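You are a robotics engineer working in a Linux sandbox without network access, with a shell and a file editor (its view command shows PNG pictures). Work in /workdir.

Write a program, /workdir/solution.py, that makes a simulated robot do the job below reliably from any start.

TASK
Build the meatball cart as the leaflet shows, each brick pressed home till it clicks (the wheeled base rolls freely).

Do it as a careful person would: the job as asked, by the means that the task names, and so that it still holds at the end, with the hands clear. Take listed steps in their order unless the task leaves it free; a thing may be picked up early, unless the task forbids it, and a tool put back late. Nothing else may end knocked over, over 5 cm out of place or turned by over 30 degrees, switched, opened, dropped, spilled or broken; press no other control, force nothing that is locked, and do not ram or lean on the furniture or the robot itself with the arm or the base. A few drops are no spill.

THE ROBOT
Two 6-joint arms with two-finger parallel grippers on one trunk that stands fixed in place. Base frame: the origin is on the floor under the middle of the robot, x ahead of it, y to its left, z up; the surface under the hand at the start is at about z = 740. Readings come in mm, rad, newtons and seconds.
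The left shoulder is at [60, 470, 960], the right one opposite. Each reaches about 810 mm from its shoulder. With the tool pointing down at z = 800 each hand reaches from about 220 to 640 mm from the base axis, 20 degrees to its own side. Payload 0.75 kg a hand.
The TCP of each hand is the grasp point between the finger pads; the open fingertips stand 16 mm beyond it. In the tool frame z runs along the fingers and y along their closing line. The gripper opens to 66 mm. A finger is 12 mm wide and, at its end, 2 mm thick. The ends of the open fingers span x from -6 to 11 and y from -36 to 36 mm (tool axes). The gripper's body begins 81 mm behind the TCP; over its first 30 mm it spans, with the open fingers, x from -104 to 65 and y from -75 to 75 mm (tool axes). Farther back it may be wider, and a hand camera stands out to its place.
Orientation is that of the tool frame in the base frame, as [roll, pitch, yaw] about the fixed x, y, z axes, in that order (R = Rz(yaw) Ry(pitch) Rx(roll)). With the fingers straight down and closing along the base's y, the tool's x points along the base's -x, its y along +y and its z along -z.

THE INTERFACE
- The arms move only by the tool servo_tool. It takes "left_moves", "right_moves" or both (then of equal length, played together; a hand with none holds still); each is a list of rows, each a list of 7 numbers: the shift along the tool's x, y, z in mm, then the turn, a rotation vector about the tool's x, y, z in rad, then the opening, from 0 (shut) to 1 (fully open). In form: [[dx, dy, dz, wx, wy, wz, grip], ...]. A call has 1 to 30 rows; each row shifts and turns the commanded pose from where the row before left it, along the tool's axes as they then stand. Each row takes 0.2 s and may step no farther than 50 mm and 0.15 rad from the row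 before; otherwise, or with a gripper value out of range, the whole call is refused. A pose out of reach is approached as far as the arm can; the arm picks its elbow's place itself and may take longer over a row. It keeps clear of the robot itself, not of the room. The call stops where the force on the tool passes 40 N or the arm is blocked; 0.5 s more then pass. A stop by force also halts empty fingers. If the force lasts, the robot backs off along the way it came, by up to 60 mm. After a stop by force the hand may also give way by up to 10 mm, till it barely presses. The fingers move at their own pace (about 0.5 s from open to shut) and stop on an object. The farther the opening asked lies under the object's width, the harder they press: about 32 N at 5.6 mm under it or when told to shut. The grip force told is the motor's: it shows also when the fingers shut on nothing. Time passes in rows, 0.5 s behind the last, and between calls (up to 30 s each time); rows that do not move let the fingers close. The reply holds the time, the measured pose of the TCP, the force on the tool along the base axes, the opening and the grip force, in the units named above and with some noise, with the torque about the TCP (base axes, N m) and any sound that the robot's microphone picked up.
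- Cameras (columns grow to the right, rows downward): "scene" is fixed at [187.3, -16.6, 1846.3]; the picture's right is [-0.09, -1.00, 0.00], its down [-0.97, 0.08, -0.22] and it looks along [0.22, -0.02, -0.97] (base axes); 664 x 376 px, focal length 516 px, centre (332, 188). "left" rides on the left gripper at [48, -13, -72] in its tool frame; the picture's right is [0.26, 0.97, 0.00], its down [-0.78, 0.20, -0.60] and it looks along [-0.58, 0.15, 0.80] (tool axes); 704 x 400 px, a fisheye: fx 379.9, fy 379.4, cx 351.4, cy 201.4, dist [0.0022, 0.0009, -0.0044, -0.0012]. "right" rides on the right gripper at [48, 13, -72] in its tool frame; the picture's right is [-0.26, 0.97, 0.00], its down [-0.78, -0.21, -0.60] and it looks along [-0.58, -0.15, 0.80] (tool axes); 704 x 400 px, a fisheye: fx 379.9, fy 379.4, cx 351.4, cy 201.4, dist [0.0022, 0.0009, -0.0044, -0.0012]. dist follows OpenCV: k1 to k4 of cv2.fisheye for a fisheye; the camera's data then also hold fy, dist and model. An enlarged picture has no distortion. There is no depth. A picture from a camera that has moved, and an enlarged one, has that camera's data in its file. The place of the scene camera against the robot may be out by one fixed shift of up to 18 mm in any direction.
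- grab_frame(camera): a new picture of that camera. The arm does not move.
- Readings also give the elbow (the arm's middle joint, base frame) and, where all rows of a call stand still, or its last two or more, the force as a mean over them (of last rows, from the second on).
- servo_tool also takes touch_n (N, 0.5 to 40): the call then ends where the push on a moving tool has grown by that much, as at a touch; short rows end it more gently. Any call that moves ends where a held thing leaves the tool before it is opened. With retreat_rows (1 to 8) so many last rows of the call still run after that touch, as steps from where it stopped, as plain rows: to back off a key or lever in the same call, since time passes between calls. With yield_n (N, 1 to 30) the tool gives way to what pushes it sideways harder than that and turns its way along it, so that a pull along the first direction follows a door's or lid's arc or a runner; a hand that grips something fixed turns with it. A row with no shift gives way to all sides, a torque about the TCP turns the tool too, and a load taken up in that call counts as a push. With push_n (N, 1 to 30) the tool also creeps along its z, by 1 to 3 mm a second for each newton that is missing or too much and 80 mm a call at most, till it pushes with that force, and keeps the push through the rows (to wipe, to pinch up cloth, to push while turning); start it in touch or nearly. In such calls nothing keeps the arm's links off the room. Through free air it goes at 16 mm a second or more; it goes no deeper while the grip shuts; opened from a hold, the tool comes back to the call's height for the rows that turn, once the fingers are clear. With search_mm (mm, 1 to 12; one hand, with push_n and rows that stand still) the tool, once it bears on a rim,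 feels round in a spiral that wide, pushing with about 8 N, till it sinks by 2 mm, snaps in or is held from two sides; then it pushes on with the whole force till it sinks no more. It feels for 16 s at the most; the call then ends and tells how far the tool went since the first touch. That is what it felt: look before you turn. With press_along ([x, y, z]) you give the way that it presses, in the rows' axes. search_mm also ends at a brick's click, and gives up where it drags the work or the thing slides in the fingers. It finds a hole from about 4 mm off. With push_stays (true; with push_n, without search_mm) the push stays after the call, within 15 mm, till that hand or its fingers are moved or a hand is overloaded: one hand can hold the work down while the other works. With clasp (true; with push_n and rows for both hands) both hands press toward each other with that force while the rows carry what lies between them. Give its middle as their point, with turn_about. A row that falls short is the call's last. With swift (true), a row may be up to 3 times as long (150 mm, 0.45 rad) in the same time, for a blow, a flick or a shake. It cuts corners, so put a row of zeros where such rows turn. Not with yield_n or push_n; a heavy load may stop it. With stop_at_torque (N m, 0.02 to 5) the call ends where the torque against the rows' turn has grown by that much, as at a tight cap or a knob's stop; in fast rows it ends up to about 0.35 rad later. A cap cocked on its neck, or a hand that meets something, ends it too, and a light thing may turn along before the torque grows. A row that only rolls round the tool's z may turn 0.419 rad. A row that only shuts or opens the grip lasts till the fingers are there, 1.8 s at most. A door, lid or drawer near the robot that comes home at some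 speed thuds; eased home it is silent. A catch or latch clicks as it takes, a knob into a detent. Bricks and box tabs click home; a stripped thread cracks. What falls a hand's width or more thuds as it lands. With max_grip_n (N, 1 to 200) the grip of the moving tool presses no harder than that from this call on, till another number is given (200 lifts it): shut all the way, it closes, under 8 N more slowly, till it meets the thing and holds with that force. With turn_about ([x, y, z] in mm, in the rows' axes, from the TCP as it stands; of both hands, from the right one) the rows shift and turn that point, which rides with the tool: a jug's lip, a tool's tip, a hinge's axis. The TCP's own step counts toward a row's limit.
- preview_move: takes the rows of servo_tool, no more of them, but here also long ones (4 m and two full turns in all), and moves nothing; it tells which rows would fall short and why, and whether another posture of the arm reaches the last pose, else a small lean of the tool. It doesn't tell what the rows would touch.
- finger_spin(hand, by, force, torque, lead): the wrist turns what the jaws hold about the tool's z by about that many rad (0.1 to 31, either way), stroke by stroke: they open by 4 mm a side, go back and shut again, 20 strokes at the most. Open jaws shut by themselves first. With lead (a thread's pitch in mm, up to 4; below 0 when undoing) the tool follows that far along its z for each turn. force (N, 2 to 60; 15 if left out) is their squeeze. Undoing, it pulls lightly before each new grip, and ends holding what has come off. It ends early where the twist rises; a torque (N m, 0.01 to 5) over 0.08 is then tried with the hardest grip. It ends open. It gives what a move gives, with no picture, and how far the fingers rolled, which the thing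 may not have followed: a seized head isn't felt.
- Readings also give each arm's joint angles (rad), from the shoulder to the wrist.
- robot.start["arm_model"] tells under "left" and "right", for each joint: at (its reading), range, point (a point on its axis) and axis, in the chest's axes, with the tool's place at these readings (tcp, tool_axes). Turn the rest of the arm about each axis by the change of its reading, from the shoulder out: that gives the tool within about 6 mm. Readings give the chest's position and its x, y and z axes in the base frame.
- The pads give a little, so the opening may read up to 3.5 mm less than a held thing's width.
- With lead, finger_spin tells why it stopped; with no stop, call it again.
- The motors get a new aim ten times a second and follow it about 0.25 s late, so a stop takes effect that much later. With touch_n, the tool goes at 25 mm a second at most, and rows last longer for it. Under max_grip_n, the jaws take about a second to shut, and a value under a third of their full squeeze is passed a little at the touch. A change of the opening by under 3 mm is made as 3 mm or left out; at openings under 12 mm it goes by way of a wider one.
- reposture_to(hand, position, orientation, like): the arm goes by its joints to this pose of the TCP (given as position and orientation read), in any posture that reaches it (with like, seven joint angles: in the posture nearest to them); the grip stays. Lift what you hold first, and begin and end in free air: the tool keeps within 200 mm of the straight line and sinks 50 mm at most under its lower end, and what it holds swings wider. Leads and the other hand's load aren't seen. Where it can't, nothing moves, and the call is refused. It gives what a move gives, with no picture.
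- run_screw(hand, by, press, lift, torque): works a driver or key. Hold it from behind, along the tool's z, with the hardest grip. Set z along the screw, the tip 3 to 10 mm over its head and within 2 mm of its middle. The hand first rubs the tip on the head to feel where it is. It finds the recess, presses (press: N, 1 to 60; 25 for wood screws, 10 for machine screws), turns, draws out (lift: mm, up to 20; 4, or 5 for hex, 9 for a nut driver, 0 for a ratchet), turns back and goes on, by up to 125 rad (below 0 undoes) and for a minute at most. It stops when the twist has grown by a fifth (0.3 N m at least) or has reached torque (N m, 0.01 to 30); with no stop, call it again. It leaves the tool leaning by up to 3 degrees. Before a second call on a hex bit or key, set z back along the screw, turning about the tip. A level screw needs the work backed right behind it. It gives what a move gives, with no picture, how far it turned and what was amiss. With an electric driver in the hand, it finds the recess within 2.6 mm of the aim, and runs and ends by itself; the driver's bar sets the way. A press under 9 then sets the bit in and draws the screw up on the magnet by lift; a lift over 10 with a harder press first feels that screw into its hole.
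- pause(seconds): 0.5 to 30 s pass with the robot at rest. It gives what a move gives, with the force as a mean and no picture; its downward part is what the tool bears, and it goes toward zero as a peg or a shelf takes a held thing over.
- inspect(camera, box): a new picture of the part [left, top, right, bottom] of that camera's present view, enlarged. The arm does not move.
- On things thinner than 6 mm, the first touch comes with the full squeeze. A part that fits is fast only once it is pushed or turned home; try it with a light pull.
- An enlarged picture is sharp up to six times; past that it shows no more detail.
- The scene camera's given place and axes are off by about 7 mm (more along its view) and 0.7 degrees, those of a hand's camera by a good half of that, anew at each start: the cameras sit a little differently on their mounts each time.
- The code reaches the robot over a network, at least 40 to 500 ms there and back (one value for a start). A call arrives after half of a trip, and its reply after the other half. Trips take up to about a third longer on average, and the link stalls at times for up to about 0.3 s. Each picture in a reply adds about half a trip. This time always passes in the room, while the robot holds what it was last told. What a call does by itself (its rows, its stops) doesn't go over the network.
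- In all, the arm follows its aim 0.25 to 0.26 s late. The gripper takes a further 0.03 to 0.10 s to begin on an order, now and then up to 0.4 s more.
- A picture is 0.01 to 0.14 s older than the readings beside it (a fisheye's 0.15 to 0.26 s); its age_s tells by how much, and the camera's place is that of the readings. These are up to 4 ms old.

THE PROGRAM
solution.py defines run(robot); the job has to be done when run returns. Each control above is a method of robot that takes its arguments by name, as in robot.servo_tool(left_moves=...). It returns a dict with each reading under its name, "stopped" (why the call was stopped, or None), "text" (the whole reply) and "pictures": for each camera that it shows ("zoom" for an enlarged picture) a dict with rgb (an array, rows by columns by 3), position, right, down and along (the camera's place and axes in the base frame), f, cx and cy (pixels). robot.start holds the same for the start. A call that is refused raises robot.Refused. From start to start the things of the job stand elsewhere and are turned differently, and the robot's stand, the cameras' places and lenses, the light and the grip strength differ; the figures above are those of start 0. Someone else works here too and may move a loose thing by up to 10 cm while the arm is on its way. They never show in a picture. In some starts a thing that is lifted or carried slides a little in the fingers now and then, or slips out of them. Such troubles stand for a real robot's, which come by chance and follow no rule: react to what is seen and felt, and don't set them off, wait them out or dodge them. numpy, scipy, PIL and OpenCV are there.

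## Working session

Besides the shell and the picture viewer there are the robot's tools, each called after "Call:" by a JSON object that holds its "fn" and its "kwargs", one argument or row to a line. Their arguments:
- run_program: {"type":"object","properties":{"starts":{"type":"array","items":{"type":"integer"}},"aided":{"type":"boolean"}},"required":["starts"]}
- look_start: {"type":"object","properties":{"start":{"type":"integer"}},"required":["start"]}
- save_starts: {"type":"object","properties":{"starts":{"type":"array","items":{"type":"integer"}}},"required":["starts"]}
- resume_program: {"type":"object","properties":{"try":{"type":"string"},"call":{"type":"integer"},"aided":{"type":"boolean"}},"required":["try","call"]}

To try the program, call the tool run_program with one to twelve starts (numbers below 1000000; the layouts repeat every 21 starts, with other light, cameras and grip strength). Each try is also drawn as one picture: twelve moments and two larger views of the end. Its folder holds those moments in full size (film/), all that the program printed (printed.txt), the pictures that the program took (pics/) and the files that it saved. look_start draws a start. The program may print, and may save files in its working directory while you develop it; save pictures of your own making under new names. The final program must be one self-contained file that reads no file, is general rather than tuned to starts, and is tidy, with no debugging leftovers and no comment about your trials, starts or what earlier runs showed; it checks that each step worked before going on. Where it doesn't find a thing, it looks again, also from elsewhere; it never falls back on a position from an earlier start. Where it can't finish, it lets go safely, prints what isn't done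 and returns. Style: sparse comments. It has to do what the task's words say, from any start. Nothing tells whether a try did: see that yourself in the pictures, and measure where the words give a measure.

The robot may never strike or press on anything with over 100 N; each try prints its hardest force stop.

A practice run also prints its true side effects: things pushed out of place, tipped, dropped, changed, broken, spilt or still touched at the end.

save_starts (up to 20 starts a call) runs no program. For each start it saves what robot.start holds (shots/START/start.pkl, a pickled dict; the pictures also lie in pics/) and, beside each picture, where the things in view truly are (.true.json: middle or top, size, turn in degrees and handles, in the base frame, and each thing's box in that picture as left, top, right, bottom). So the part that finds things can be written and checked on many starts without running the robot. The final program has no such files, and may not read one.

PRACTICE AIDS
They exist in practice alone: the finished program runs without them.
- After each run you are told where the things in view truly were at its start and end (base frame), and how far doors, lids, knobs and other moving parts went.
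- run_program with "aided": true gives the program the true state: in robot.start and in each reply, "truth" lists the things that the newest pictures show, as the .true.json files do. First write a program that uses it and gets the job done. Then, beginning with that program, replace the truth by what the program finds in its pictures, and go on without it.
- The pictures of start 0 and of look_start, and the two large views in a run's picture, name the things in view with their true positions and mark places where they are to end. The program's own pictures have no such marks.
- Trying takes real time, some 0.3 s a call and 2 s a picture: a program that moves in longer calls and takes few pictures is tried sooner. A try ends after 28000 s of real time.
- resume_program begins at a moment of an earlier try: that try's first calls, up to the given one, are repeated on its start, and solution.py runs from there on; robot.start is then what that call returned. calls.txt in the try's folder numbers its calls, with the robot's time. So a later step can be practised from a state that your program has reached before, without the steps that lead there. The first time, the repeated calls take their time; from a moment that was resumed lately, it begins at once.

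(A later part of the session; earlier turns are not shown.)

```bash
cd /workdir; ls; wc -l src/*.py; cat src/1_geom.py src/2_shapes.py
```

```text
dev
mont.py
pics
runs
shots
solution.py
src
start0
   96 src/1_geom.py
  212 src/2_shapes.py
  147 src/3_vision.py
  156 src/4_find.py
  122 src/5_arm.py
  188 src/6_hand.py
  282 src/7_scene.py
  202 src/8_plan.py
  272 src/9_job.py
 1677 total
"""Builds the meatball cart of the leaflet from the loose bricks on the table."""
import copy
import functools
import itertools

import cv2
import numpy as np
from scipy.linalg import block_diag
from scipy.optimize import linear_sum_assignment
from scipy.spatial import ConvexHull
from scipy.spatial.transform import Rotation

EX, EY, EZ = np.eye(3)


# ---------------------------------------------------------------- poses

def rot(vector):
    return cv2.Rodrigues(np.asarray(vector, float))[0]


def rotvec(R):
    return Rotation.from_matrix(R).as_rotvec()


def pose(R=np.eye(3), p=(0, 0, 0)):
    T = np.eye(4)
    T[:3, :3], T[:3, 3] = R, p
    return T


def shift(x=0.0, y=0.0, z=0.0):
    return pose(p=(x, y, z))


def flat(x, y, z, yaw):
    return pose(rot(EZ * yaw), (x, y, z))


def inv(T):
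    return pose(T[:3, :3].T, -T[:3, :3].T @ T[:3, 3])


def apply(T, points):
    return np.asarray(points, float) @ T[:3, :3].T + T[:3, 3]


def twist(T):
    return np.r_[T[:3, 3], rotvec(T[:3, :3])]


def from_twist(v):
    return pose(rot(v[3:]), v[:3])


def yaw_of(T):
    return np.arctan2(T[1, 0] - T[0, 1], T[0, 0] + T[1, 1])


def tilt_of(T):
    return np.arccos(np.clip(T[2, 2], -1, 1))


def unit(v):
    return v / (np.linalg.norm(v, axis=-1, keepdims=True) + 1e-12)


def wrap(angle, period=2 * np.pi):
    return (angle + period / 2) % period - period / 2


def box_corners(x0, x1, y0, y1, z0, z1):
    return np.array(list(itertools.product((x0, x1), (y0, y1), (z0, z1))), float)


def circle(n):
    a = (np.arange(n) + 0.5) * 2 * np.pi / n
    return np.c_[np.cos(a), np.sin(a), np.zeros(n)]


def gap_between(A, B):
    """The shift and the turn from pose A to pose B, in the base's axes."""
    return np.r_[B[:3, 3] - A[:3, 3], rotvec(B[:3, :3] @ A[:3, :3].T)]


def between(A, B, t):
    gap = gap_between(A, B) * t
    return pose(rot(gap[3:]) @ A[:3, :3], A[:3, 3] + gap[:3])


def apart(A, B):
    return np.hypot(*(A[:2, 3] - B[:2, 3]))


def both_axes(R):
    return np.kron(np.eye(2), R)


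# ---------------------------------------------------------------- the parts

PITCH, BRICK, PLATE, PLAY = 16.0, 19.2, 6.4, 0.2
STUD_R, HOLE_R, STUD_H = 4.7, 2.75, 4.3
DECK, WHEEL_R, AXLE = 31.6, 14.5, 49.0
EDGE, HOLE, RIM, FOOT = range(4)


class Shape:
    """Convex solids and upright cylinders, with samples along their edges."""

    def __init__(self):
        self.hulls, self.planes = [], []
        self.cylinders = np.zeros((0, 5))
        self.points, self.tangents = np.zeros((0, 3)), np.zeros((0, 3))
        self.kinds = np.zeros(0, int)

    def add_edge(self, points, tangents, kind=EDGE):
        self.points = np.vstack([self.points, points])
        self.tangents = np.vstack([self.tangents, np.broadcast_to(tangents, np.shape(points))])
        self.kinds = np.r_[self.kinds, np.broadcast_to(kind, len(points))]

    def add_line(self, a, b, kind=EDGE):
        a, b = np.array(a, float), np.array(b, float)
        n = max(2, int(np.linalg.norm(b - a) / 1.6))
        self.add_edge(a + np.outer((np.arange(n) + 1) / (n + 1), b - a), unit(b - a), kind)

    def add_ring(self, centre, radius, kind, n=12):
        self.add_edge(centre + radius * circle(n), np.cross(EZ, circle(n)), kind)

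    def add_hull(self, corners):
        self.hulls.append(np.array(corners, float))
        self.planes.append(np.unique(ConvexHull(corners).equations.round(5), axis=0))

    def add_prism(self, outline, half_width):
        """A convex outline of (x, z) points, drawn out along y."""
        self.add_hull([(x, y, z) for x, z in outline for y in (-half_width, half_width)])
        floor = min(z for _, z in outline)
        for (x0, z0), (x1, z1) in zip(outline, outline[1:] + outline[:1]):
            if abs(x0) == outline[1][0]:
                self.add_line((x0, -half_width, z0), (x0, half_width, z0), FOOT if z0 == floor else EDGE)
            for y in (-half_width, half_width):
                self.add_line((x0, y, z0), (x1, y, z1), FOOT if z0 == z1 == floor else EDGE)

    def add_stud(self, x, y, z):
        self.cylinders = np.vstack([self.cylinders, (x, y, STUD_R, z, z + STUD_H)])
        self.add_ring((x, y, z + STUD_H), HOLE_R, HOLE)
        self.add_ring((x, y, z + STUD_H), STUD_R, RIM)

    def add_shape(self, other, T):
        for corners in other.hulls:
            self.add_hull(apply(T, corners))
        c = other.cylinders.copy()
        c[:, :2] = c[:, :2] @ T[:2, :2].T + T[:2, 3]
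        c[:, 3:] += T[2, 3]
        self.cylinders = np.vstack([self.cylinders, c])
        self.add_edge(apply(T, other.points), other.tangents @ T[:3, :3].T, other.kinds)

    def hides(self, eye, points, grow=-0.12):
        """Which points lie behind the solids, as seen from the eye."""
        ray = points - eye
        hidden = np.zeros(len(points), bool)
        with np.errstate(divide="ignore", invalid="ignore"):
            for planes in self.planes:
                slope = ray @ planes[:, :3].T
                t = (grow - planes[:, :3] @ eye - planes[:, 3]) / np.where(slope == 0, 1e-12, slope)
                enter = np.where(slope < 0, t, 0).max(1)
                hidden |= enter < np.where(slope >= 0, t, 1).min(1).clip(max=1)
            if len(self.cylinders):
                c, ray = self.cylinders, ray[~hidden]
                off = eye[:2] - c[:, :2]
                a = (ray[:, :2] ** 2).sum(1)[:, None]
                b = ray[:, :2] @ off.T
                root = np.sqrt(b * b - a * ((off ** 2).sum(1) - (c[:, 2] + grow) ** 2))
                t0, t1 = (c[:, 3] - grow - eye[2]) / ray[:, 2:], (c[:, 4] + grow - eye[2]) / ray[:, 2:]
                enter = np.maximum((-b - root) / a, np.minimum(t0, t1)).clip(min=0)
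                leave = np.minimum((-b + root) / a, np.maximum(t0, t1)).clip(max=1)
                hidden[~hidden] = (enter < leave).any(1)
        return hidden

    def edges(self, eye):
        """The edge samples that face the eye, with the flanks of round bodies."""
        points, tangents, kinds = [self.points], [self.tangents], [self.kinds]
        for x, y, r, z0, z1 in self.cylinders[self.cylinders[:, 2] > STUD_R + 1]:
            d = eye[:2] - (x, y)
            if np.linalg.norm(d) > r + 1:
                z = np.linspace(z0 + 1, z1 - 1, 11)
                for side in (-1, 1):
                    a = np.arctan2(d[1], d[0]) + side * np.arccos(r / np.linalg.norm(d))
                    points.append(np.outer(z, EZ) + (x + r * np.cos(a), y + r * np.sin(a), 0))
                    tangents.append(np.tile(EZ, (len(z), 1)))
                    kinds.append(np.full(len(z), EDGE))
        points, tangents, kinds = np.vstack(points), np.vstack(tangents), np.concatenate(kinds)
        seen = ~self.hides(eye, points)
        return points[seen], tangents[seen], kinds[seen]

    def solids(self):
        ring = circle(20)
        return self.hulls + [np.vstack([ring * r + (x, y, z) for z in (z0, z1)]) for x, y, r, z0, z1 in self.cylinders]


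def placed_blocks(blocks, T):
    """Blocks are rounded posts: x, y, yaw, two half sizes, corner radius, top."""
    blocks = np.array(blocks, float)
    blocks[:, :2] = blocks[:, :2] @ T[:2, :2].T + T[:2, 3]
    blocks[:, 2] += yaw_of(T)
    blocks[:, 6] += T[2, 3]
    return blocks


def block_gaps(points, blocks):
    """The distance of every point from every block."""
    x, y, yaw, a, b, r, top = blocks.T
    dx, dy = points[:, :1] - x, points[:, 1:2] - y
    u = np.abs(dx * np.cos(yaw) + dy * np.sin(yaw)) - a + r
    v = np.abs(dy * np.cos(yaw) - dx * np.sin(yaw)) - b + r
    side = np.hypot(u.clip(min=0), v.clip(min=0)) + np.maximum(u, v).clip(max=0) - r
    above = points[:, 2:] - top
    return np.hypot(side.clip(min=0), above.clip(min=0)) + np.maximum(side, above).clip(max=0)


class Kind:
    """A sort of part; its frame lies in the middle of its underside, x along nx."""

    def __init__(self, name, colour, form, nx, ny, height):
        self.name, self.colour, self.form = name, colour, form
        self.nx, self.ny, self.height = nx, ny, height
        self.half = a, b = np.array([nx, ny]) * PITCH / 2 - PLAY
        self.period = np.pi * (2 if form == "slope" else 1 if nx != ny else 1 / 2 if nx > 1 else 1 / 8)
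        self.turns = np.array([-2, 0, 2]) / np.hypot(a, b)
        self.shape = shape = Shape()
        self.blocks = [(0, 0, 0, a, b, 0, height)]
        if form == "round":
            shape.cylinders = np.array([(0, 0, a, 0, height)])
            shape.add_ring((0, 0, height), a, EDGE, 24 * nx)
            shape.add_ring((0, 0, 0), a, FOOT, 24 * nx)
            self.blocks = [(0, 0, 0, a, a, a, height)]
            self.turns = np.arange(-4, 5) * np.pi / 18 if nx > 1 else np.zeros(1)
        elif form == "slope":
            shape.add_prism([(-a, 0), (a, 0), (a, 3.8), (-8, height), (-a, height)], b)
        else:
            low = height - PLATE if form == "base" else 0
            shape.add_prism([(-a, low), (a, low), (a, height), (-a, height)], b)
        if form == "base":
            tyre = WHEEL_R * circle(16)[:, [0, 2, 1]]
            for x, side in itertools.product((-AXLE, AXLE), (-1, 1)):
                shape.add_hull(np.vstack([tyre + (x, side * y, WHEEL_R) for y in (33, 45)]))
                self.blocks.append((x, side * 39, 0, WHEEL_R, 6, 0, 2 * WHEEL_R))
        self.bulk = shape.solids()
        sole = [np.linspace(-h, h, int(h / 5) + 2) for h in (a, 45 if form == "base" else b)]
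        self.sole = np.vstack([circle(12) * a, 0 * EZ]) if form == "round" else np.array(list(itertools.product(*sole, [0])))
        self.studs = [((i - (nx - 1) / 2) * PITCH, (j - (ny - 1) / 2) * PITCH)
                      for i in range(1 if form == "slope" else nx) for j in range(ny)]
        for x, y in self.studs:
            shape.add_stud(x, y, height)
            self.blocks.append((x, y, 0, STUD_R, STUD_R, STUD_R, height + STUD_H))

    def joined(self, kind, T):
        """This assembly with one more part."""
        whole = copy.deepcopy(self)
        whole.name, whole.colour = "cart", "any"
        whole.period = 2 * np.pi
        whole.height = max(self.height, T[2, 3] + kind.height)
        blocks, shape = placed_blocks(kind.blocks, T), whole.shape
        bare = (block_gaps(shape.points, blocks[:1])[:, 0] > 1) | (shape.points[:, 2] < T[2, 3] + 1) | (shape.kinds % FOOT == 0)
        shape.points, shape.tangents, shape.kinds = shape.points[bare], shape.tangents[bare], shape.kinds[bare]
        shape.add_shape(kind.shape, T)
        whole.bulk = [*self.bulk, *(apply(T, corners) for corners in kind.bulk)]
        whole.blocks = np.vstack([self.blocks, blocks])
        return whole


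BASE = Kind("wheeled base", "dark", "base", 8, 4, DECK)
BLUE = Kind("blue 2x4 brick", "blue", "box", 4, 2, BRICK)
BAR = Kind("white 1x4 brick", "white", "box", 4, 1, BRICK)
GREEN = Kind("green round brick", "green", "round", 2, 2, BRICK)
COUNTER = Kind("yellow 3x4 plate", "yellow", "box", 4, 3, PLATE)
GREY = Kind("grey round brick", "grey", "round", 2, 2, BRICK)
LID = Kind("black 2x2 plate", "dark", "box", 2, 2, PLATE)
BOWLS = Kind("white round brick", "white", "round", 2, 2, BRICK)
ORANGE = Kind("orange 2x2 brick", "orange", "box", 2, 2, BRICK)
CHILLI = Kind("red 1x1 round brick", "red", "round", 1, 1, BRICK)
SOY = Kind("brown 1x1 round brick", "brown", "round", 1, 1, BRICK)
WINDOW = Kind("window frame", "white", "box", 4, 1, 2 * BRICK)
ROOF = Kind("red 2x8 plate", "red", "box", 8, 2, PLATE)
RIDGE = Kind("white 2x2 brick", "white", "box", 2, 2, BRICK)
SLOPE = Kind("red sloped brick", "red", "slope", 3, 2, BRICK)
LAMP = Kind("yellow round brick", "yellow", "round", 2, 2, BRICK)


def seat(along, across, plates, quarter_turns=0):
    """A part's pose on the base: its middle in studs from the corner stud, its level in plates."""
    return flat((along - 3.5) * PITCH, (across - 1.5) * PITCH, DECK + plates * PLATE, quarter_turns * np.pi / 2)


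# The leaflet: step, part, place.
LEAFLET = [
    (2, BLUE, seat(0.5, 1.5, 0, 1)), (2, BLUE, seat(6.5, 1.5, 0, 1)),
    (3, BAR, seat(3.5, 0, 0)), (3, GREEN, seat(3.5, 2.5, 0)),
    (4, COUNTER, seat(1, 1.5, 3, 1)), (4, COUNTER, seat(6, 1.5, 3, 1)),
    (5, GREY, seat(3.5, 2.5, 3)), (5, LID, seat(3.5, 2.5, 6)),
    (6, BOWLS, seat(5.5, 0.5, 4)), (6, ORANGE, seat(1.5, 1.5, 4)),
    (7, CHILLI, seat(2, 0, 4)), (7, SOY, seat(5, 3, 4)),
    (8, WINDOW, seat(0, 1.5, 4, 1)), (8, WINDOW, seat(7, 1.5, 4, 1)),
    (9, ROOF, seat(3.5, 1.5, 10)),
    (10, RIDGE, seat(3.5, 1.5, 11)), (10, SLOPE, seat(1, 1.5, 11, 2)), (10, SLOPE, seat(6, 1.5, 11)),
    (11, LAMP, seat(3.5, 1.5, 14)),
]
STOCK = [BASE] + [kind for _, kind, _ in LEAFLET]
KINDS = list(dict.fromkeys(STOCK))
```

```bash
cd /workdir; cat src/3_vision.py src/4_find.py
```

```text
# ---------------------------------------------------------------- fitting shapes to pictures

WEIGHT = np.array([1.0, 1.0, 0.35, 0.35])
CONTRAST = 0.022


class Picture:
    """An enlarged, undistorted picture; T is the camera's pose as the robot reads it."""

    def __init__(self, data):
        self.rgb = np.ascontiguousarray(data["rgb"], np.uint8)
        self.f, self.centre = data["f"], np.array([data["cx"], data["cy"]]) - 0.5
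        self.size = np.array(self.rgb.shape[1::-1])
        u, _, v = np.linalg.svd(np.column_stack([data["right"], data["down"], data["along"]]))
        self.T = pose(u @ v, data["position"])
        self.gradients = {}

    def project(self, points):
        return points[..., :2] / np.maximum(points[..., 2:], 1.0) * self.f + self.centre

    def rays(self, pixels):
        xy = (np.asarray(pixels, float) - self.centre) / self.f
        return np.concatenate([xy, np.ones_like(xy[..., :1])], -1)

    def inside(self, pixels, margin=0):
        return ((pixels > margin) & (pixels < self.size - 1 - margin)).all(-1)

    def slopes(self, blur):
        """Gradients of the colours along columns and rows, as a share of the brightness nearby."""
        if blur not in self.gradients:
            image = cv2.GaussianBlur(self.rgb.astype(np.float32), (0, 0), blur)
            level = cv2.blur(cv2.dilate(image, np.ones((9, 9))), (3, 3)) + 15
            self.gradients[blur] = [cv2.Sobel(image, -1, *d, scale=blur / 8) / level for d in ((1, 0), (0, 1))]
        return self.gradients[blur]

    def response(self, pixels, normals, holes, blur):
        """Edge strength across the normals; a stud's hole counts only if it is dark inside."""
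        where = np.ascontiguousarray(pixels, np.float32)
        gx, gy = (cv2.remap(g, where, None, cv2.INTER_LINEAR) for g in self.slopes(blur))
        n = normals.astype(np.float32)
        across = gx * n[..., :1] + gy * n[..., 1:]
        along = gy * n[..., :1] - gx * n[..., 1:]
        size = np.sqrt(np.einsum("...i,...i", across, across) / 3)
        stray = np.sqrt(np.einsum("...i,...i", along, along) / 3)
        return np.maximum(size - 0.7 * stray, 0) * np.where(holes & (across @ np.ones(3, np.float32) < 0), 0, 1)


def edge_normals(points, tangents):
    d = tangents[..., :2] * points[..., 2:] - points[..., :2] * tangents[..., 2:]
    return unit(np.stack([-d[..., 1], d[..., 0]], -1))


def visible_edges(pic, shape, T, blockers=()):
    """Edge samples of a shape at pose T (camera frame) that nothing covers."""
    points, tangents, kinds = shape.edges(inv(T)[:3, 3])
    cam = apply(T, points)
    keep = (cam[:, 2] > 20) & pic.inside(pic.project(cam), 3)
    keep &= np.linalg.norm(np.cross(unit(cam), tangents @ T[:3, :3].T), axis=1) > 0.15
    for other, at in blockers:
        back = inv(at)
        keep[keep] = ~other.hides(back[:3, 3], apply(back, cam[keep]), 0.6)
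    return points[keep], tangents[keep], kinds[keep]


def score_poses(pic, edges, poses, blur):
    """How well the edge samples meet the picture's edges, for each of many poses."""
    pick = np.flatnonzero(edges[2] <= HOLE)
    pick = pick[np.unique(np.linspace(0, len(pick) - 1, 130).astype(int))]
    points, tangents, kinds = (a[pick] for a in edges)
    scores = []
    for chunk in np.array_split(np.asarray(poses, np.float32), len(poses) // 1500 + 1):
        turn = chunk[:, :3, :3].transpose(0, 2, 1)
        cam = points.astype(np.float32) @ turn + chunk[:, None, :3, 3]
        r = pic.response(pic.project(cam), edge_normals(cam, tangents.astype(np.float32) @ turn), kinds == HOLE, blur)
        scores.append((r / (r + 2 * CONTRAST)).mean(1))
    return np.concatenate(scores)


class Fit:
    """A pose in the camera's frame, the share and number of edge samples that it meets, and its covariance."""

    def __init__(self, T, support=0.0, count=0, samples=0, cover=np.eye(6) * 1e4):
        self.T, self.support, self.count, self.samples, self.cover = T, support, count, samples, cover


def refine(pic, shape, T, blockers, prior, doubt):
    """Moves the shape onto the edges nearby. doubt is the covariance of the prior pose, in the shape's axes."""
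    stiff = np.linalg.inv(doubt)
    for reach in (2.0, 1.3, 0.8, 0.5):
        if reach in (2.0, 0.8):
            points, tangents, kinds = visible_edges(pic, shape, T, blockers)
        if len(points) < 12:
            return Fit(T)
        cam = apply(T, points)
        scale = pic.f / np.median(cam[:, 2])
        width = max(2.5, reach * scale)
        steps = np.linspace(-width, width, 2 * int(min(width * 1.5, 14)) + 1)
        pixels, normals = pic.project(cam), edge_normals(cam, tangents @ T[:3, :3].T)
        r = pic.response(pixels[:, None] + normals[:, None] * steps[:, None], normals[:, None],
                         (kinds == HOLE)[:, None], 1.6 if width > 8 else 1.0)
        low, mid, high = r[:, :-2], r[:, 1:-1], r[:, 2:]
        strength = np.where((mid > low) & (mid >= high), mid ** 2 / (mid ** 2 + CONTRAST ** 2), 0)
        peak = ((high - low) / (4 * mid - 2 * low - 2 * high + 1e-9)).clip(-1, 1)
        offsets = steps[1:-1] + (steps[1] - steps[0]) * peak
        rank = strength * np.sqrt(mid)
        rows = np.arange(len(points))
        for soft in (0.7, 0.5, 0.35, 0.25):
            tolerance = max(0.8, soft * width)
            cam = apply(T, points)
            miss = offsets - ((pic.project(cam) - pixels) * normals).sum(1)[:, None]
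            best = (rank / (1 + (miss / tolerance) ** 2)).argmax(1)
            miss, sure = miss[rows, best], strength[rows, best]
            weight = WEIGHT[kinds] * sure / (1 + (miss / tolerance) ** 2) ** 2 / 4
            lever = np.c_[normals, -(normals * cam[:, :2]).sum(1) / cam[:, 2]] * (pic.f / cam[:, 2:]) @ T[:3, :3]
            A = np.c_[lever, np.cross(points, lever)]
            H = A.T @ (A * weight[:, None]) + stiff
            T = T @ from_twist(np.linalg.solve(H, A.T @ (weight * miss) - stiff @ twist(inv(prior) @ T)))
    main = kinds <= HOLE
    met = (sure * (np.abs(miss) < max(1.0, 0.25 * scale)))[main].sum()
    refine.detail = points, kinds, miss, sure, lever  # dbg
    return Fit(T, met / max(main.sum(), 1), met, len(points), np.linalg.inv(H))


def pose_grid(shifts, turns):
    poses = np.array([pose(rot(turn)) for turn in turns])[:, None].repeat(len(shifts), 1)
    poses[..., :3, 3] = shifts
    return poses.reshape(-1, 4, 4)


def search(pic, shape, T, poses, blockers, doubt, tries=2):
    """Refines the best few of many poses near T."""
    edges = visible_edges(pic, shape, T, blockers)
    if (edges[2] <= HOLE).sum() < 20:
        return Fit(T)
    scores = score_poses(pic, edges, poses, 3.0 if pic.f / np.linalg.norm(T[:3, 3]) > 2.6 else 1.6)
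    fits = []
    for _ in range(tries):
        start = poses[scores.argmax()]
        fits.append(refine(pic, shape, start, blockers, start, doubt))
        scores[np.linalg.norm((poses - start)[:, :3, [0, 3]] * (15, 1), axis=(1, 2)) < 3] = 0
    return max(fits, key=lambda fit: fit.support)


def spread(*sigmas):
    return np.diag(np.square(sigmas, dtype=float))


# ---------------------------------------------------------------- finding parts on the table

TABLE = 740.0
SHRINK = 2

# Ranges of log(R/G), log(B/G) and log G, taken against the table's wood.
COLOURS = {
    "wood": ((-0.13, 0.24), (-0.24, 0.17), (-1.1, 0.4)),
    "yellow": ((-0.08, 0.42), (-9, -0.26), (-1.4, 0.6)),
    "green": ((-9, -0.17), (-9, 0.1), (-1.4, 0.7)),
    "orange": ((0.26, 1.15), (-9, 0.05), (-1.5, 0.4)),
    "red": ((0.3, 9), (-0.3, 0.8), (-3.5, 0.2)),
    "brown": ((0.05, 0.9), (-0.5, 0.5), (-3.5, -0.7)),
    "blue": ((-9, -0.05), (0.68, 9), (-3.5, 0.5)),
    "white": ((-0.42, 0.02), (0.17, 0.75), (-0.55, 9)),
    "grey": ((-0.42, 0.02), (0.17, 0.75), (-1.4, 0.3)),
    "dark": ((-0.42, 0.1), (0.1, 0.8), (-9, -0.4)),
}


def swell(mask, by):
    disc = cv2.getStructuringElement(cv2.MORPH_ELLIPSE, (2 * abs(by) + 1,) * 2)
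    return (cv2.dilate if by > 0 else cv2.erode)(mask.astype(np.uint8), disc) > 0


def blobs(mask):
    count, labels = cv2.connectedComponents(mask.astype(np.uint8))
    return (labels == n for n in range(1, count))


def share(mask, within):
    return mask[within].mean() if within.any() else 0.0


def silhouette(pic, solids, T):
    """The shrunken picture's pixels that convex solids cover."""
    mask = np.zeros(pic.size[::-1] // SHRINK, np.uint8)
    for corners in solids:
        cam = apply(T, corners)
        if cam[:, 2].min() > -20 and cam[:, 2].max() > 20:
            pixels = ((pic.project(cam) + 0.5) / SHRINK - 0.5).clip(-1500, 1500)
            cv2.fillConvexPoly(mask, cv2.convexHull((pixels * 16).astype(np.int32)), 1, shift=4)
    return mask > 0


class View:
    """A picture sorted into colours, with its camera's true pose; slack is the doubt about that, in rad."""

    def __init__(self, pic, camera, slack, blockers):
        self.pic, self.camera, self.slack, self.blockers = pic, camera, slack, blockers
        self.covered = np.zeros(pic.size[::-1] // SHRINK, bool)
        for shape, T in blockers:
            self.covered |= swell(silhouette(pic, shape.solids(), T), 3)
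        self.taken = np.zeros_like(self.covered)
        rgb = cv2.resize(pic.rgb, pic.size // SHRINK, interpolation=cv2.INTER_AREA).astype(np.float32) + 8
        r, g, b = rgb.transpose(2, 0, 1)
        rough = (g > 0.72 * r) & (g < 0.95 * r) & (b > 0.35 * r) & (b < 0.68 * r) & (r > 110)
        logs = np.log(rgb / (np.median(rgb[rough], 0) if rough.mean() > 0.03 else (200, 160, 104)))
        self.tones = np.stack([logs[..., 0] - logs[..., 1], logs[..., 2] - logs[..., 1], logs[..., 1]], -1)
        self.colour = {name: ~self.covered & (cv2.inRange(self.tones, *np.array(box, float).T.copy()) > 0)
                       for name, box in COLOURS.items()}
        self.colour["any"] = ~self.covered & ~self.colour["wood"]
        busy = cv2.blur(np.abs(logs[..., 1] - cv2.GaussianBlur(logs[..., 1], (0, 0), 1.5)), (5, 5))
        self.wood = self.colour["wood"] & (busy < 0.045)

    def mask_out(self, mask):
        self.covered |= mask
        for pixels in (self.wood, *self.colour.values()):
            pixels &= ~mask

    def on_plane(self, cells, z):
        """Where the rays through pixels of the shrunken picture meet a level plane."""
        rays = self.pic.rays((np.asarray(cells) + 0.5) * SHRINK - 0.5) @ self.camera[:3, :3].T
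        return self.camera[:3, 3] + rays * ((z - self.camera[2, 3]) / np.minimum(rays[..., 2], -0.05))[..., None]

    def ground(self):
        return self.on_plane(np.indices(self.covered.shape)[::-1].transpose(1, 2, 0), TABLE)

    def cover(self, kind, W):
        return silhouette(self.pic, kind.bulk, inv(self.camera) @ W)

    def guesses(self, kind, blob, taken):
        """Poses on the table whose outline suits a blob of colour, the best first."""
        cells = np.argwhere(blob)[:, ::-1]
        middle = self.on_plane(cells.mean(0), TABLE + kind.height / 2)
        evidence = np.where(self.covered | taken, 0, np.where(self.wood, -0.7, self.colour[kind.colour]))
        evidence, found = evidence.astype(np.float32), []
        steps = 1 if kind.form == "round" else int(kind.period * np.hypot(*kind.half) / 5)
        for yaw in np.arange(steps) * kind.period / steps:
            inner = self.cover(kind, flat(*middle[:2], TABLE, yaw))
            if not 0.3 * inner.sum() < len(cells) < 12 * inner.sum():
                return []
            x, y, w, h = cv2.boundingRect(swell(inner, 4).astype(np.uint8))
            inner = inner[y:y + h, x:x + w]
            stamp = np.where(inner, 1.0, np.where(swell(inner, 1), 0, np.where(swell(inner, 4), -0.25, 0)))
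            (x0, y0), (x1, y1) = cells.min(0) - (w // 2, h // 2), cells.max(0) + (w // 2, h // 2)
            field = cv2.copyMakeBorder(evidence, h, h + 1, w, w + 1, cv2.BORDER_CONSTANT)
            field = field[y0 + h:y1 + h + 2, x0 + w:x1 + w + 2]
            score = cv2.matchTemplate(field, (stamp / inner.sum()).astype(np.float32), cv2.TM_CCORR)
            _, best, _, at = cv2.minMaxLoc(score)
            place = self.on_plane(cells.mean(0) + at + (x0 - x, y0 - y), TABLE + kind.height / 2)
            found.append((best, flat(*place[:2], TABLE, yaw)))
        found.sort(key=lambda f: -f[0])
        return [W for score, W in found[:4] if score > max(0.45, found[0][0] - 0.12)]

    def fit(self, kind, W, span, turns, taken, tries=1):
        """Searches round a pose on the table for a part's edges, and judges the fit by its colours too."""
        T = inv(self.camera) @ W
        towards = inv(T)[:3, 3] - EZ * kind.height
        grid = np.arange(-span, span + 0.1, 1.5)
        depths = (-self.slack, 0, self.slack) if self.slack > 0.015 else (0,)
        poses = T @ pose_grid([(x, y, 0) + towards * z for x in grid for y in grid for z in depths], np.outer(turns, EZ))
        lift = np.linalg.norm(towards) * self.slack + 0.5
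        fit = search(self.pic, kind.shape, T, poses, self.blockers, spread(9, 9, lift, self.slack, self.slack, 0.15), tries)
        fit.kind, fit.pose, fit.mask = kind, self.camera @ fit.T, silhouette(self.pic, kind.bulk, fit.T)
        clear = ~self.covered & ~taken
        inside, ring = swell(fit.mask, -1) & clear, swell(fit.mask, 5) & ~swell(fit.mask, 2) & clear
        fit.share = fit.samples / max(len(kind.shape.edges(inv(fit.T)[:3, 3])[0]), 1)
        fit.quality = (fit.support * min(1, 0.3 + fit.share) * min(1, 0.4 + share(self.colour[kind.colour], inside))
                       * min(1, 1.3 - share(self.colour[kind.colour], ring))
                       * np.exp(-((fit.pose[2, 3] - TABLE) / (3 * lift + 8)) ** 2))
        if kind.colour in ("white", "grey") and inside.any():
            light = np.tanh(5 * np.percentile(self.tones[inside, 2], 70))
            fit.quality *= 0.85 + 0.15 * (light if kind.colour == "white" else -light)
        return fit

    def detect(self, kinds):
        """The parts that stand upright on the table, apart from those already taken."""
        found = []
        for colour in dict.fromkeys(kind.colour for kind in kinds):
            for blob in blobs(swell(swell(swell(self.colour[colour] & ~self.taken, 1), -3), 2)):
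                near = swell(blob, 6) & ~swell(blob, 2) & ~self.covered
                taken = self.taken
                while (blob & ~taken).sum() > 40 and share(self.colour["wood"], near) > 0.25:
                    fits = [self.fit(kind, W, 3.0, kind.turns, taken) for kind in kinds if kind.colour == colour
                            for W in self.guesses(kind, blob & ~taken, taken)]
                    fits = [fit for fit in fits if fit.quality > 0.42 and (fit.mask & blob & ~taken).sum() > 30]
                    if not fits:
                        break
                    found += fits
                    taken = taken | swell(max(fits, key=merit).mask, 2)
        kept = []
        for fit in sorted(found, key=merit, reverse=True):
            fit.votes = {}
            first = next((other for other in kept if share(other.mask, fit.mask) > 0.4), fit)
            if first is fit:
                kept.append(fit)
            if share(fit.mask, first.mask) > 0.6:
                first.votes.setdefault(fit.kind, fit.quality ** 2)
        return kept


def merit(fit):
    return fit.quality * fit.count ** 0.25
```

```bash
cd /workdir; cat src/5_arm.py src/6_hand.py
```

```text
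# ---------------------------------------------------------------- the arms

OPEN = 66.0
TIPS = shift(4.5, 0, 14.5)
DOWN = rot(EY * np.pi)
REACH, STRETCH = 584.0, 600.0

# What the readings may be off by: the arm's stand, its joints, its tool, and what changes with the posture.
ERRORS = np.array([3, 3, 3, 0.004, 0.004, 0.001, 0.015, 0.015, 0.02, 0.05, 0.05, 0.05,
                   2, 2, 2, 0.008, 0.008, 0.008, 0.6, 0.6, 0.8, 0.002, 0.002, 0.002])


def finger_outline(opening, side, depth, across=2):
    """Points round a finger at some depth behind its tip, in the frame of the fingertips."""
    return [(x, side * (opening / 2 + y), -depth) for x in np.linspace(5 + 0.183 * depth, -5 - 0.371 * depth, across)
            for y in (0.102 * depth, 1.7 + 0.4625 * depth)]


def finger_shape(opening):
    shape = Shape()
    for side in (-1, 1):
        c = np.array(finger_outline(opening, side, 0) + finger_outline(opening, side, 76))
        shape.add_hull(c)
        for a, b, part in ((0, 2, 1), (0, 2, 1), (2, 6, 0.52), (1, 5, 0.28)):
            shape.add_line(c[a], c[a] + (c[b] - c[a]) * part)
    return shape


@functools.cache
def hand_points(opening):
    """Points on the fingers and on the gripper's rail, camera and housing."""
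    points = [p for side in (-1, 1) for depth in (*range(0, 20, 2), 21, 24, 28, 32, 37, 43, 52, 64, 76)
              for p in finger_outline(opening, side, depth, 4)]
    for x0, x1, y, z0, z1 in ((-35, 26, opening / 2 + 30, -66, -85), (-42, 26, 76, -96, -135),
                              (38, 62, 28, -82, -116), (-126, -42, 26, -110, -162)):
        grid = [np.linspace(a, b, int((b - a) / 20) + 2) for a, b in ((x0, x1), (-y, y))]
        points += [*itertools.product(*grid, [z0]), *box_corners(x0, x1, -y, y, z1, z1)[::2]]
    return np.array(points)


class Arm:
    """Kinematics in six angles: azimuth, shoulder, elbow, forearm roll, wrist pitch, tool roll."""

    def __init__(self, model, chest):
        shoulder, elbow, wrist = (np.array(model["point"][i]) for i in (1, 3, 5))
        self.shoulder = shoulder + chest
        self.lengths = [np.linalg.norm(b - a) for a, b in
                        ((shoulder, elbow), (elbow, wrist), (wrist, np.array(model["tcp"])))]
        self.correct(np.zeros(len(ERRORS)))

    def correct(self, errors):
        self.errors = errors
        self.stand = shift(*self.shoulder) @ from_twist(errors[:6]) @ shift(*-self.shoulder)
        self.tool = TIPS @ from_twist(errors[12:18] + errors[18:])

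    def chain(self, q):
        """The tool's pose, and each joint's axis and place."""
        R, p, axes, places = np.eye(3), self.shoulder, [], []
        for angle, axis, length in zip(q, (EZ, EY, EY, EZ, EY, EZ), (0, *self.lengths[:2], 0, self.lengths[2], 0)):
            axes.append(R @ axis)
            places.append(p)
            R = R @ rot(axis * angle)
            p = p + R[:, 2] * length
        return pose(R, p), np.array(axes), np.array(places)

    def wrist(self, T):
        return T[:3, 3] - self.lengths[2] * T[:3, 2] - self.shoulder

    def angles(self, T):
        w, (a, b, _) = self.wrist(T), self.lengths
        bend = np.arccos(np.clip((w @ w - a * a - b * b) / (2 * a * b), -1, 1))
        lean = np.arctan2(np.hypot(w[0], w[1]), w[2]) - np.arctan2(b * np.sin(bend), a + b * np.cos(bend))
        azimuth = np.arctan2(w[1], w[0])
        M = (rot(EZ * azimuth) @ rot(EY * (lean + bend))).T @ T[:3, :3]
        return np.array([azimuth, lean, bend, np.arctan2(M[1, 2], M[0, 2]),
                         np.arccos(np.clip(M[2, 2], -1, 1)), np.arctan2(M[2, 1], -M[2, 0])])

    def tips(self, q):
        """Where the fingertips truly are at these readings."""
        return self.stand @ self.chain(q + self.errors[6:12])[0] @ self.tool

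    def joints(self, X):
        return self.angles(inv(self.stand) @ X @ inv(self.tool)) - self.errors[6:12]

    def levers(self, q, point):
        """How a point that rides on the hand shifts and turns with each of the errors."""
        T, axes, places = self.chain(q + self.errors[6:12])
        tips = T @ self.tool

        def turns(about, through):
            return np.c_[np.cross(about, point - through), about]

        def free(R, origin):
            return np.vstack([np.c_[R.T, np.zeros((3, 3))], turns(R.T, origin)])

        tool = free(tips[:3, :3], tips[:3, 3])
        return np.vstack([free(np.eye(3), self.shoulder), turns(axes, places), tool, tool]).T

    def extent(self, X):
        return np.linalg.norm(self.wrist(inv(self.stand) @ X @ inv(self.tool)))

    def reaches(self, X, reach=REACH):
        if not 165 < self.extent(X) < reach:
            return False
        q = self.joints(X)
        return abs(q[0]) < 1.9 and q[1] < 1.36 and abs(q[3]) < 1.4 and 0.25 < q[4] < 2.1 and abs(q[5]) < 2.9

    def polar(self, X):
        """Azimuth, radius and height of the fingertips, their tilt and their roll: for smooth travel."""
        d = X[:3, 3] - self.shoulder
        azimuth = np.arctan2(d[1], d[0])
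        R = rot(-EZ * azimuth) @ X[:3, :3]
        tilt = unit(np.cross(-EZ, R[:, 2])) * np.arccos(np.clip(-R[2, 2], -1, 1))
        roll = self.joints(X)[5]
        roll += wrap(yaw_of((rot(tilt) @ DOWN).T @ R) - roll)
        return np.array([azimuth, np.hypot(d[0], d[1]), X[2, 3], tilt[0], tilt[1], roll])

    def from_polar(self, v):
        turn = rot(EZ * v[0])
        return pose(turn @ rot((v[3], v[4], 0)) @ DOWN @ rot(EZ * v[5]), self.shoulder * (1, 1, 0) + turn @ (v[1], 0, v[2]))


# ---------------------------------------------------------------- moving a hand

# How far the aim of each joint leads its reading at rest, and by how much friction widens that.
SAG = np.array([0, -16, -11.5, 0, 4, 0]) * 1e-3
FRICTION = np.array([2.7, 12, 8, 2.5, 5, 2.5]) * 1e-3
# How far the aims of shoulder and elbow have to lead for each N mm of load.
GIVE = np.array([0, 1 / 230, 1 / 200, 0, 0, 0]) * 1e-3
JOINTS = np.arange(6)


class Trouble(Exception):
    """Something went otherwise than planned; the step is taken up again."""


def rows_needed(A, B, step, turn):
    gap = gap_between(A, B)
    return max(np.linalg.norm(gap[:3]) / step, np.linalg.norm(gap[3:]) / turn)


def eased(curve, step):
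    """Poses along a curve that start and end gently, at most step mm apart."""
    probes = [curve(t) for t in np.linspace(0, 1, 7)]
    n = int(np.ceil(6 * max(rows_needed(A, B, step, 0.13) for A, B in zip(probes, probes[1:])))) + 2
    pace = np.minimum(np.minimum(np.arange(n) + 1.5, np.arange(n)[::-1] + 0.6), 2.4)
    return [curve(t) for t in np.cumsum(pace) / pace.sum()]


class Hand:
    def __init__(self, robot, side):
        self.robot, self.side, self.reply = robot, side, robot.start
        self.outward = 1 if side == "left" else -1
        self.arm = Arm(robot.start["arm_model"][side], np.array(robot.start["chest position"]))
        self.leads = np.array([SAG - FRICTION, SAG + FRICTION])
        self.aim, self.grip, self.adrift = self.q, self.opening, True
        self.mounts = []
        self.fingers = None  # the fingertips in the camera's frame
        self.load, self.hold = None, None  # the kind of part held, and its pose in the fingertips' frame
        self.gripped, self.width, self.clicks = None, 0.0, 0

    @property
    def read(self):
        turn = Rotation.from_euler("xyz", self.reply[self.side + "_orientation"])
        return pose(turn.as_matrix(), self.reply[self.side + "_position"])

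    @property
    def q(self):
        return self.arm.angles(self.read)

    @property
    def tips(self):
        return self.arm.tips(self.q)

    @property
    def opening(self):
        return self.reply[self.side + "_opening"]

    @property
    def force(self):
        return np.array(self.reply[self.side + "_contact_force"])

    def play(self, aims):
        """Sends the hand through joint aims, one row each where the rows allow it."""
        rows, here = [], self.arm.chain(self.aim)[0]
        for aim in aims:
            n = int(rows_needed(here, self.arm.chain(aim)[0], 48, 0.143)) + 1
            for q in np.linspace(self.aim, aim, n + 1)[1:]:
                there = self.arm.chain(q)[0]
                rows.append([*twist(inv(here) @ there).tolist(), float(np.clip(self.grip / OPEN, 0, 1))])
                here = there
            self.aim = aim
        for first in range(0, len(rows), 30):
            self.reply = self.robot.servo_tool(**{self.side + "_moves": rows[first:first + 30]})
            self.clicks += "click" in str(self.reply.get("heard"))
            trace("step", self.side, self.aim, self.q, self.tips, self.force, self.opening)  # dbg
            if self.reply["stopped"]:
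                self.aim, self.adrift = self.q, True
                raise Trouble(self.reply["stopped"])

    def anchor(self):
        """Makes the commanded pose known again; needs free air."""
        T = self.arm.chain(self.q + SAG)[0]
        self.reply = self.robot.reposture_to(
            hand=self.side, position=T[:3, 3].tolist(), like=list(self.reply[self.side + "_joint angles"]),
            orientation=Rotation.from_matrix(T[:3, :3]).as_euler("xyz").tolist())
        self.aim, self.adrift = self.arm.angles(T), False

    def follow(self, path, still=0):
        """Takes the fingertips through poses, each joint's aim leading it by what its friction takes."""
        qs = np.array([self.q] + [self.arm.joints(X) for X in path])
        lead, aims, run = (self.aim - qs[0]).clip(*self.leads), [], np.zeros(6)
        for q, change in zip(qs[1:], np.diff(qs, axis=0)):
            run = np.where(run * change < 0, 0, run) + change
            lead = np.where(np.abs(run) > 0.002, self.leads[(run > 0).astype(int), JOINTS], lead)
            aims.append(q + lead)
        self.play(aims + aims[-1:] * still)
        trace("lead", self.side, self.q, run, lead, self.aim - self.q, gap_between(self.tips, path[-1]), still)  # dbg
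        learned = (np.abs(run) > 0.02) * 0.4 * (self.aim - self.q - lead).clip(-0.008, 0.008)
        self.leads[(run > 0).astype(int), JOINTS] += learned * (not self.adrift)
        self.leads = np.sort(self.leads, axis=0)

    def glide(self, X, step=12.0, still=0):
        start = self.tips
        self.follow(eased(lambda t: between(start, X, t), step), still)

    def nudge(self, miss, at, size, push=0.0):
        """Moves the aim by a small shift and turn of a frame on the hand, and adds some newtons of downward push."""
        weight = np.array([1, 1, 0.7, 40, 40, max(size, 30)])
        J = self.arm.levers(self.q, (self.tips @ at)[:3, 3])[:, 6:12]
        A = J * weight[:, None]
        self.play([self.aim + np.linalg.solve(A.T @ A + np.eye(6) * 15 ** 2, A.T @ (miss * weight)) - J[2] * GIVE * push])

    def creep(self, X, across, height=0.8, at=np.eye(4), size=15.0, tries=18):
        """Brings a frame on the hand, of this size, to within so many mm of where the fingertips' pose X puts it."""
        for n in range(tries):
            miss = gap_between(self.tips @ at, X @ at)
            if np.hypot(*miss[:2]) < across * (1 + n / tries) and abs(miss[2]) < height and abs(miss[5]) * size < across:
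                break
            self.nudge(miss * (0.7, 0.7, 1.5 if miss[2] > 0 else 0.8, 0.6, 0.6, 0.7), at, size)
        note("  crept", n, gap_between(self.tips @ at, X @ at) * DEG)  # dbg

        self.grip = opening
        self.play([self.aim])

    def picture(self):
        pic = Picture(self.robot.inspect(camera=self.side, box=[150, 0, 550, 400])["pictures"]["zoom"])
        self.mounts.append(twist(inv(self.read) @ pic.T))
        pic.q = self.arm.angles(pic.T @ inv(from_twist(np.median(self.mounts, 0))))
        pic.opening = self.opening
        pic.call = trace("call")  # dbg
        return pic

    def find_fingers(self, pics):
        """Learns from the fingers' outline how the camera sits on the hand."""
        shape, grid = finger_shape(pics[0].opening), np.arange(-13.5, 13.6, 1.5)
        shape.planes = []
        told = inv(from_twist(np.median(self.mounts, 0))) @ TIPS
        poses, doubt = told @ pose_grid(list(itertools.product(grid, repeat=3)), [EZ * 0]), spread(9, 9, 9, *[0.01] * 3)
        best = max((search(pic, shape, told, poses, (), doubt, 4) for pic in pics[:3]), key=lambda fit: fit.support)
        fits = [refine(pic, shape, best.T, (), told, doubt) for pic in pics]
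        fits = sorted(fits, key=lambda fit: -fit.support)[:4]
        self.fingers = told @ from_twist(np.mean([twist(inv(told) @ fit.T) for fit in fits], 0))
        note("fingers", self.side, [round(f.support, 2) for f in fits], twist(inv(told) @ self.fingers)[:3], np.std([f.T[:3, 3] for f in fits], 0))  # dbg

    def relax(self):
        self.play([self.q + self.leads.mean(0)])

    def close_on(self, kind, W, grasp):
        """Shuts the fingers on a part at pose W; the pads centre and square it."""
        off = twist(inv(W @ grasp.pose) @ self.tips) * (1, 0, 1, 0, 1, kind.form == "round")
        self.set_grip(0.0)
        self.width = grasp.width
        if not self.holding:
            raise Trouble(f"the fingers shut to {self.opening} mm on the {kind.name}")
        self.load = kind
        self.hold = self.gripped = inv(grasp.pose @ from_twist(off))

    @property
    def holding(self):
        return self.grip == 0 and -4.5 < self.opening - self.width < 1.5

    def refit(self, pic):
        """Measures how the load sits between the fingers, where it may have slid. Tells if it was seen."""
        shape, blockers = self.load.shape, [(finger_shape(pic.opening), self.fingers)]
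        axes, spin = both_axes(self.hold[:3, :3]), 0.06 if self.load.form == "round" or self.load is BASE else 0.015
        T = self.fingers @ self.gripped
        fit = refine(pic, shape, T, blockers, T, axes.T @ spread(1.0, 0.5, 0.5, 0.015, 0.015, spin) @ axes)
        slides = [(x, 0, z) for x in np.arange(-9, 9.1, 1.5) for z in np.arange(-6, 12.1, 1.5)]
        poses = self.fingers @ pose_grid(slides, np.outer(np.arange(-6, 7) * 0.06, EY)) @ self.gripped
        slid = search(pic, shape, T, poses, blockers, axes.T @ spread(3, 0.5, 3, 0.015, 0.1, spin) @ axes, 3)
        note("  held", round(fit.support, 2), round(fit.count), twist(inv(self.fingers) @ fit.T @ inv(self.gripped)) * DEG, "| slid", round(slid.support, 2), twist(inv(self.fingers) @ slid.T @ inv(self.gripped)) * DEG if slid.support > fit.support + 0.04 else "")  # dbg
        if slid.support > max(0.5, fit.support + 0.1):
            fit, self.gripped = slid, inv(self.fingers) @ slid.T
        trace("held", pic.call, self.load.name, fit.T, fit.support)  # dbg
        if fit.support > 0.35:
            self.hold = inv(self.fingers) @ fit.T
        return fit.support > 0.35

    def blockers(self, pic):
        held = [(self.load.shape, self.fingers @ self.hold)] if self.load else []
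        return [(finger_shape(pic.opening), self.fingers)] + held

    def outline(self, opening=None):
        """Points on the hand and its load, in the fingertips' frame."""
        points = hand_points(round(self.opening if opening is None else opening, 1))
        return np.vstack([points, apply(self.hold, self.load.sole)]) if self.load else points
```

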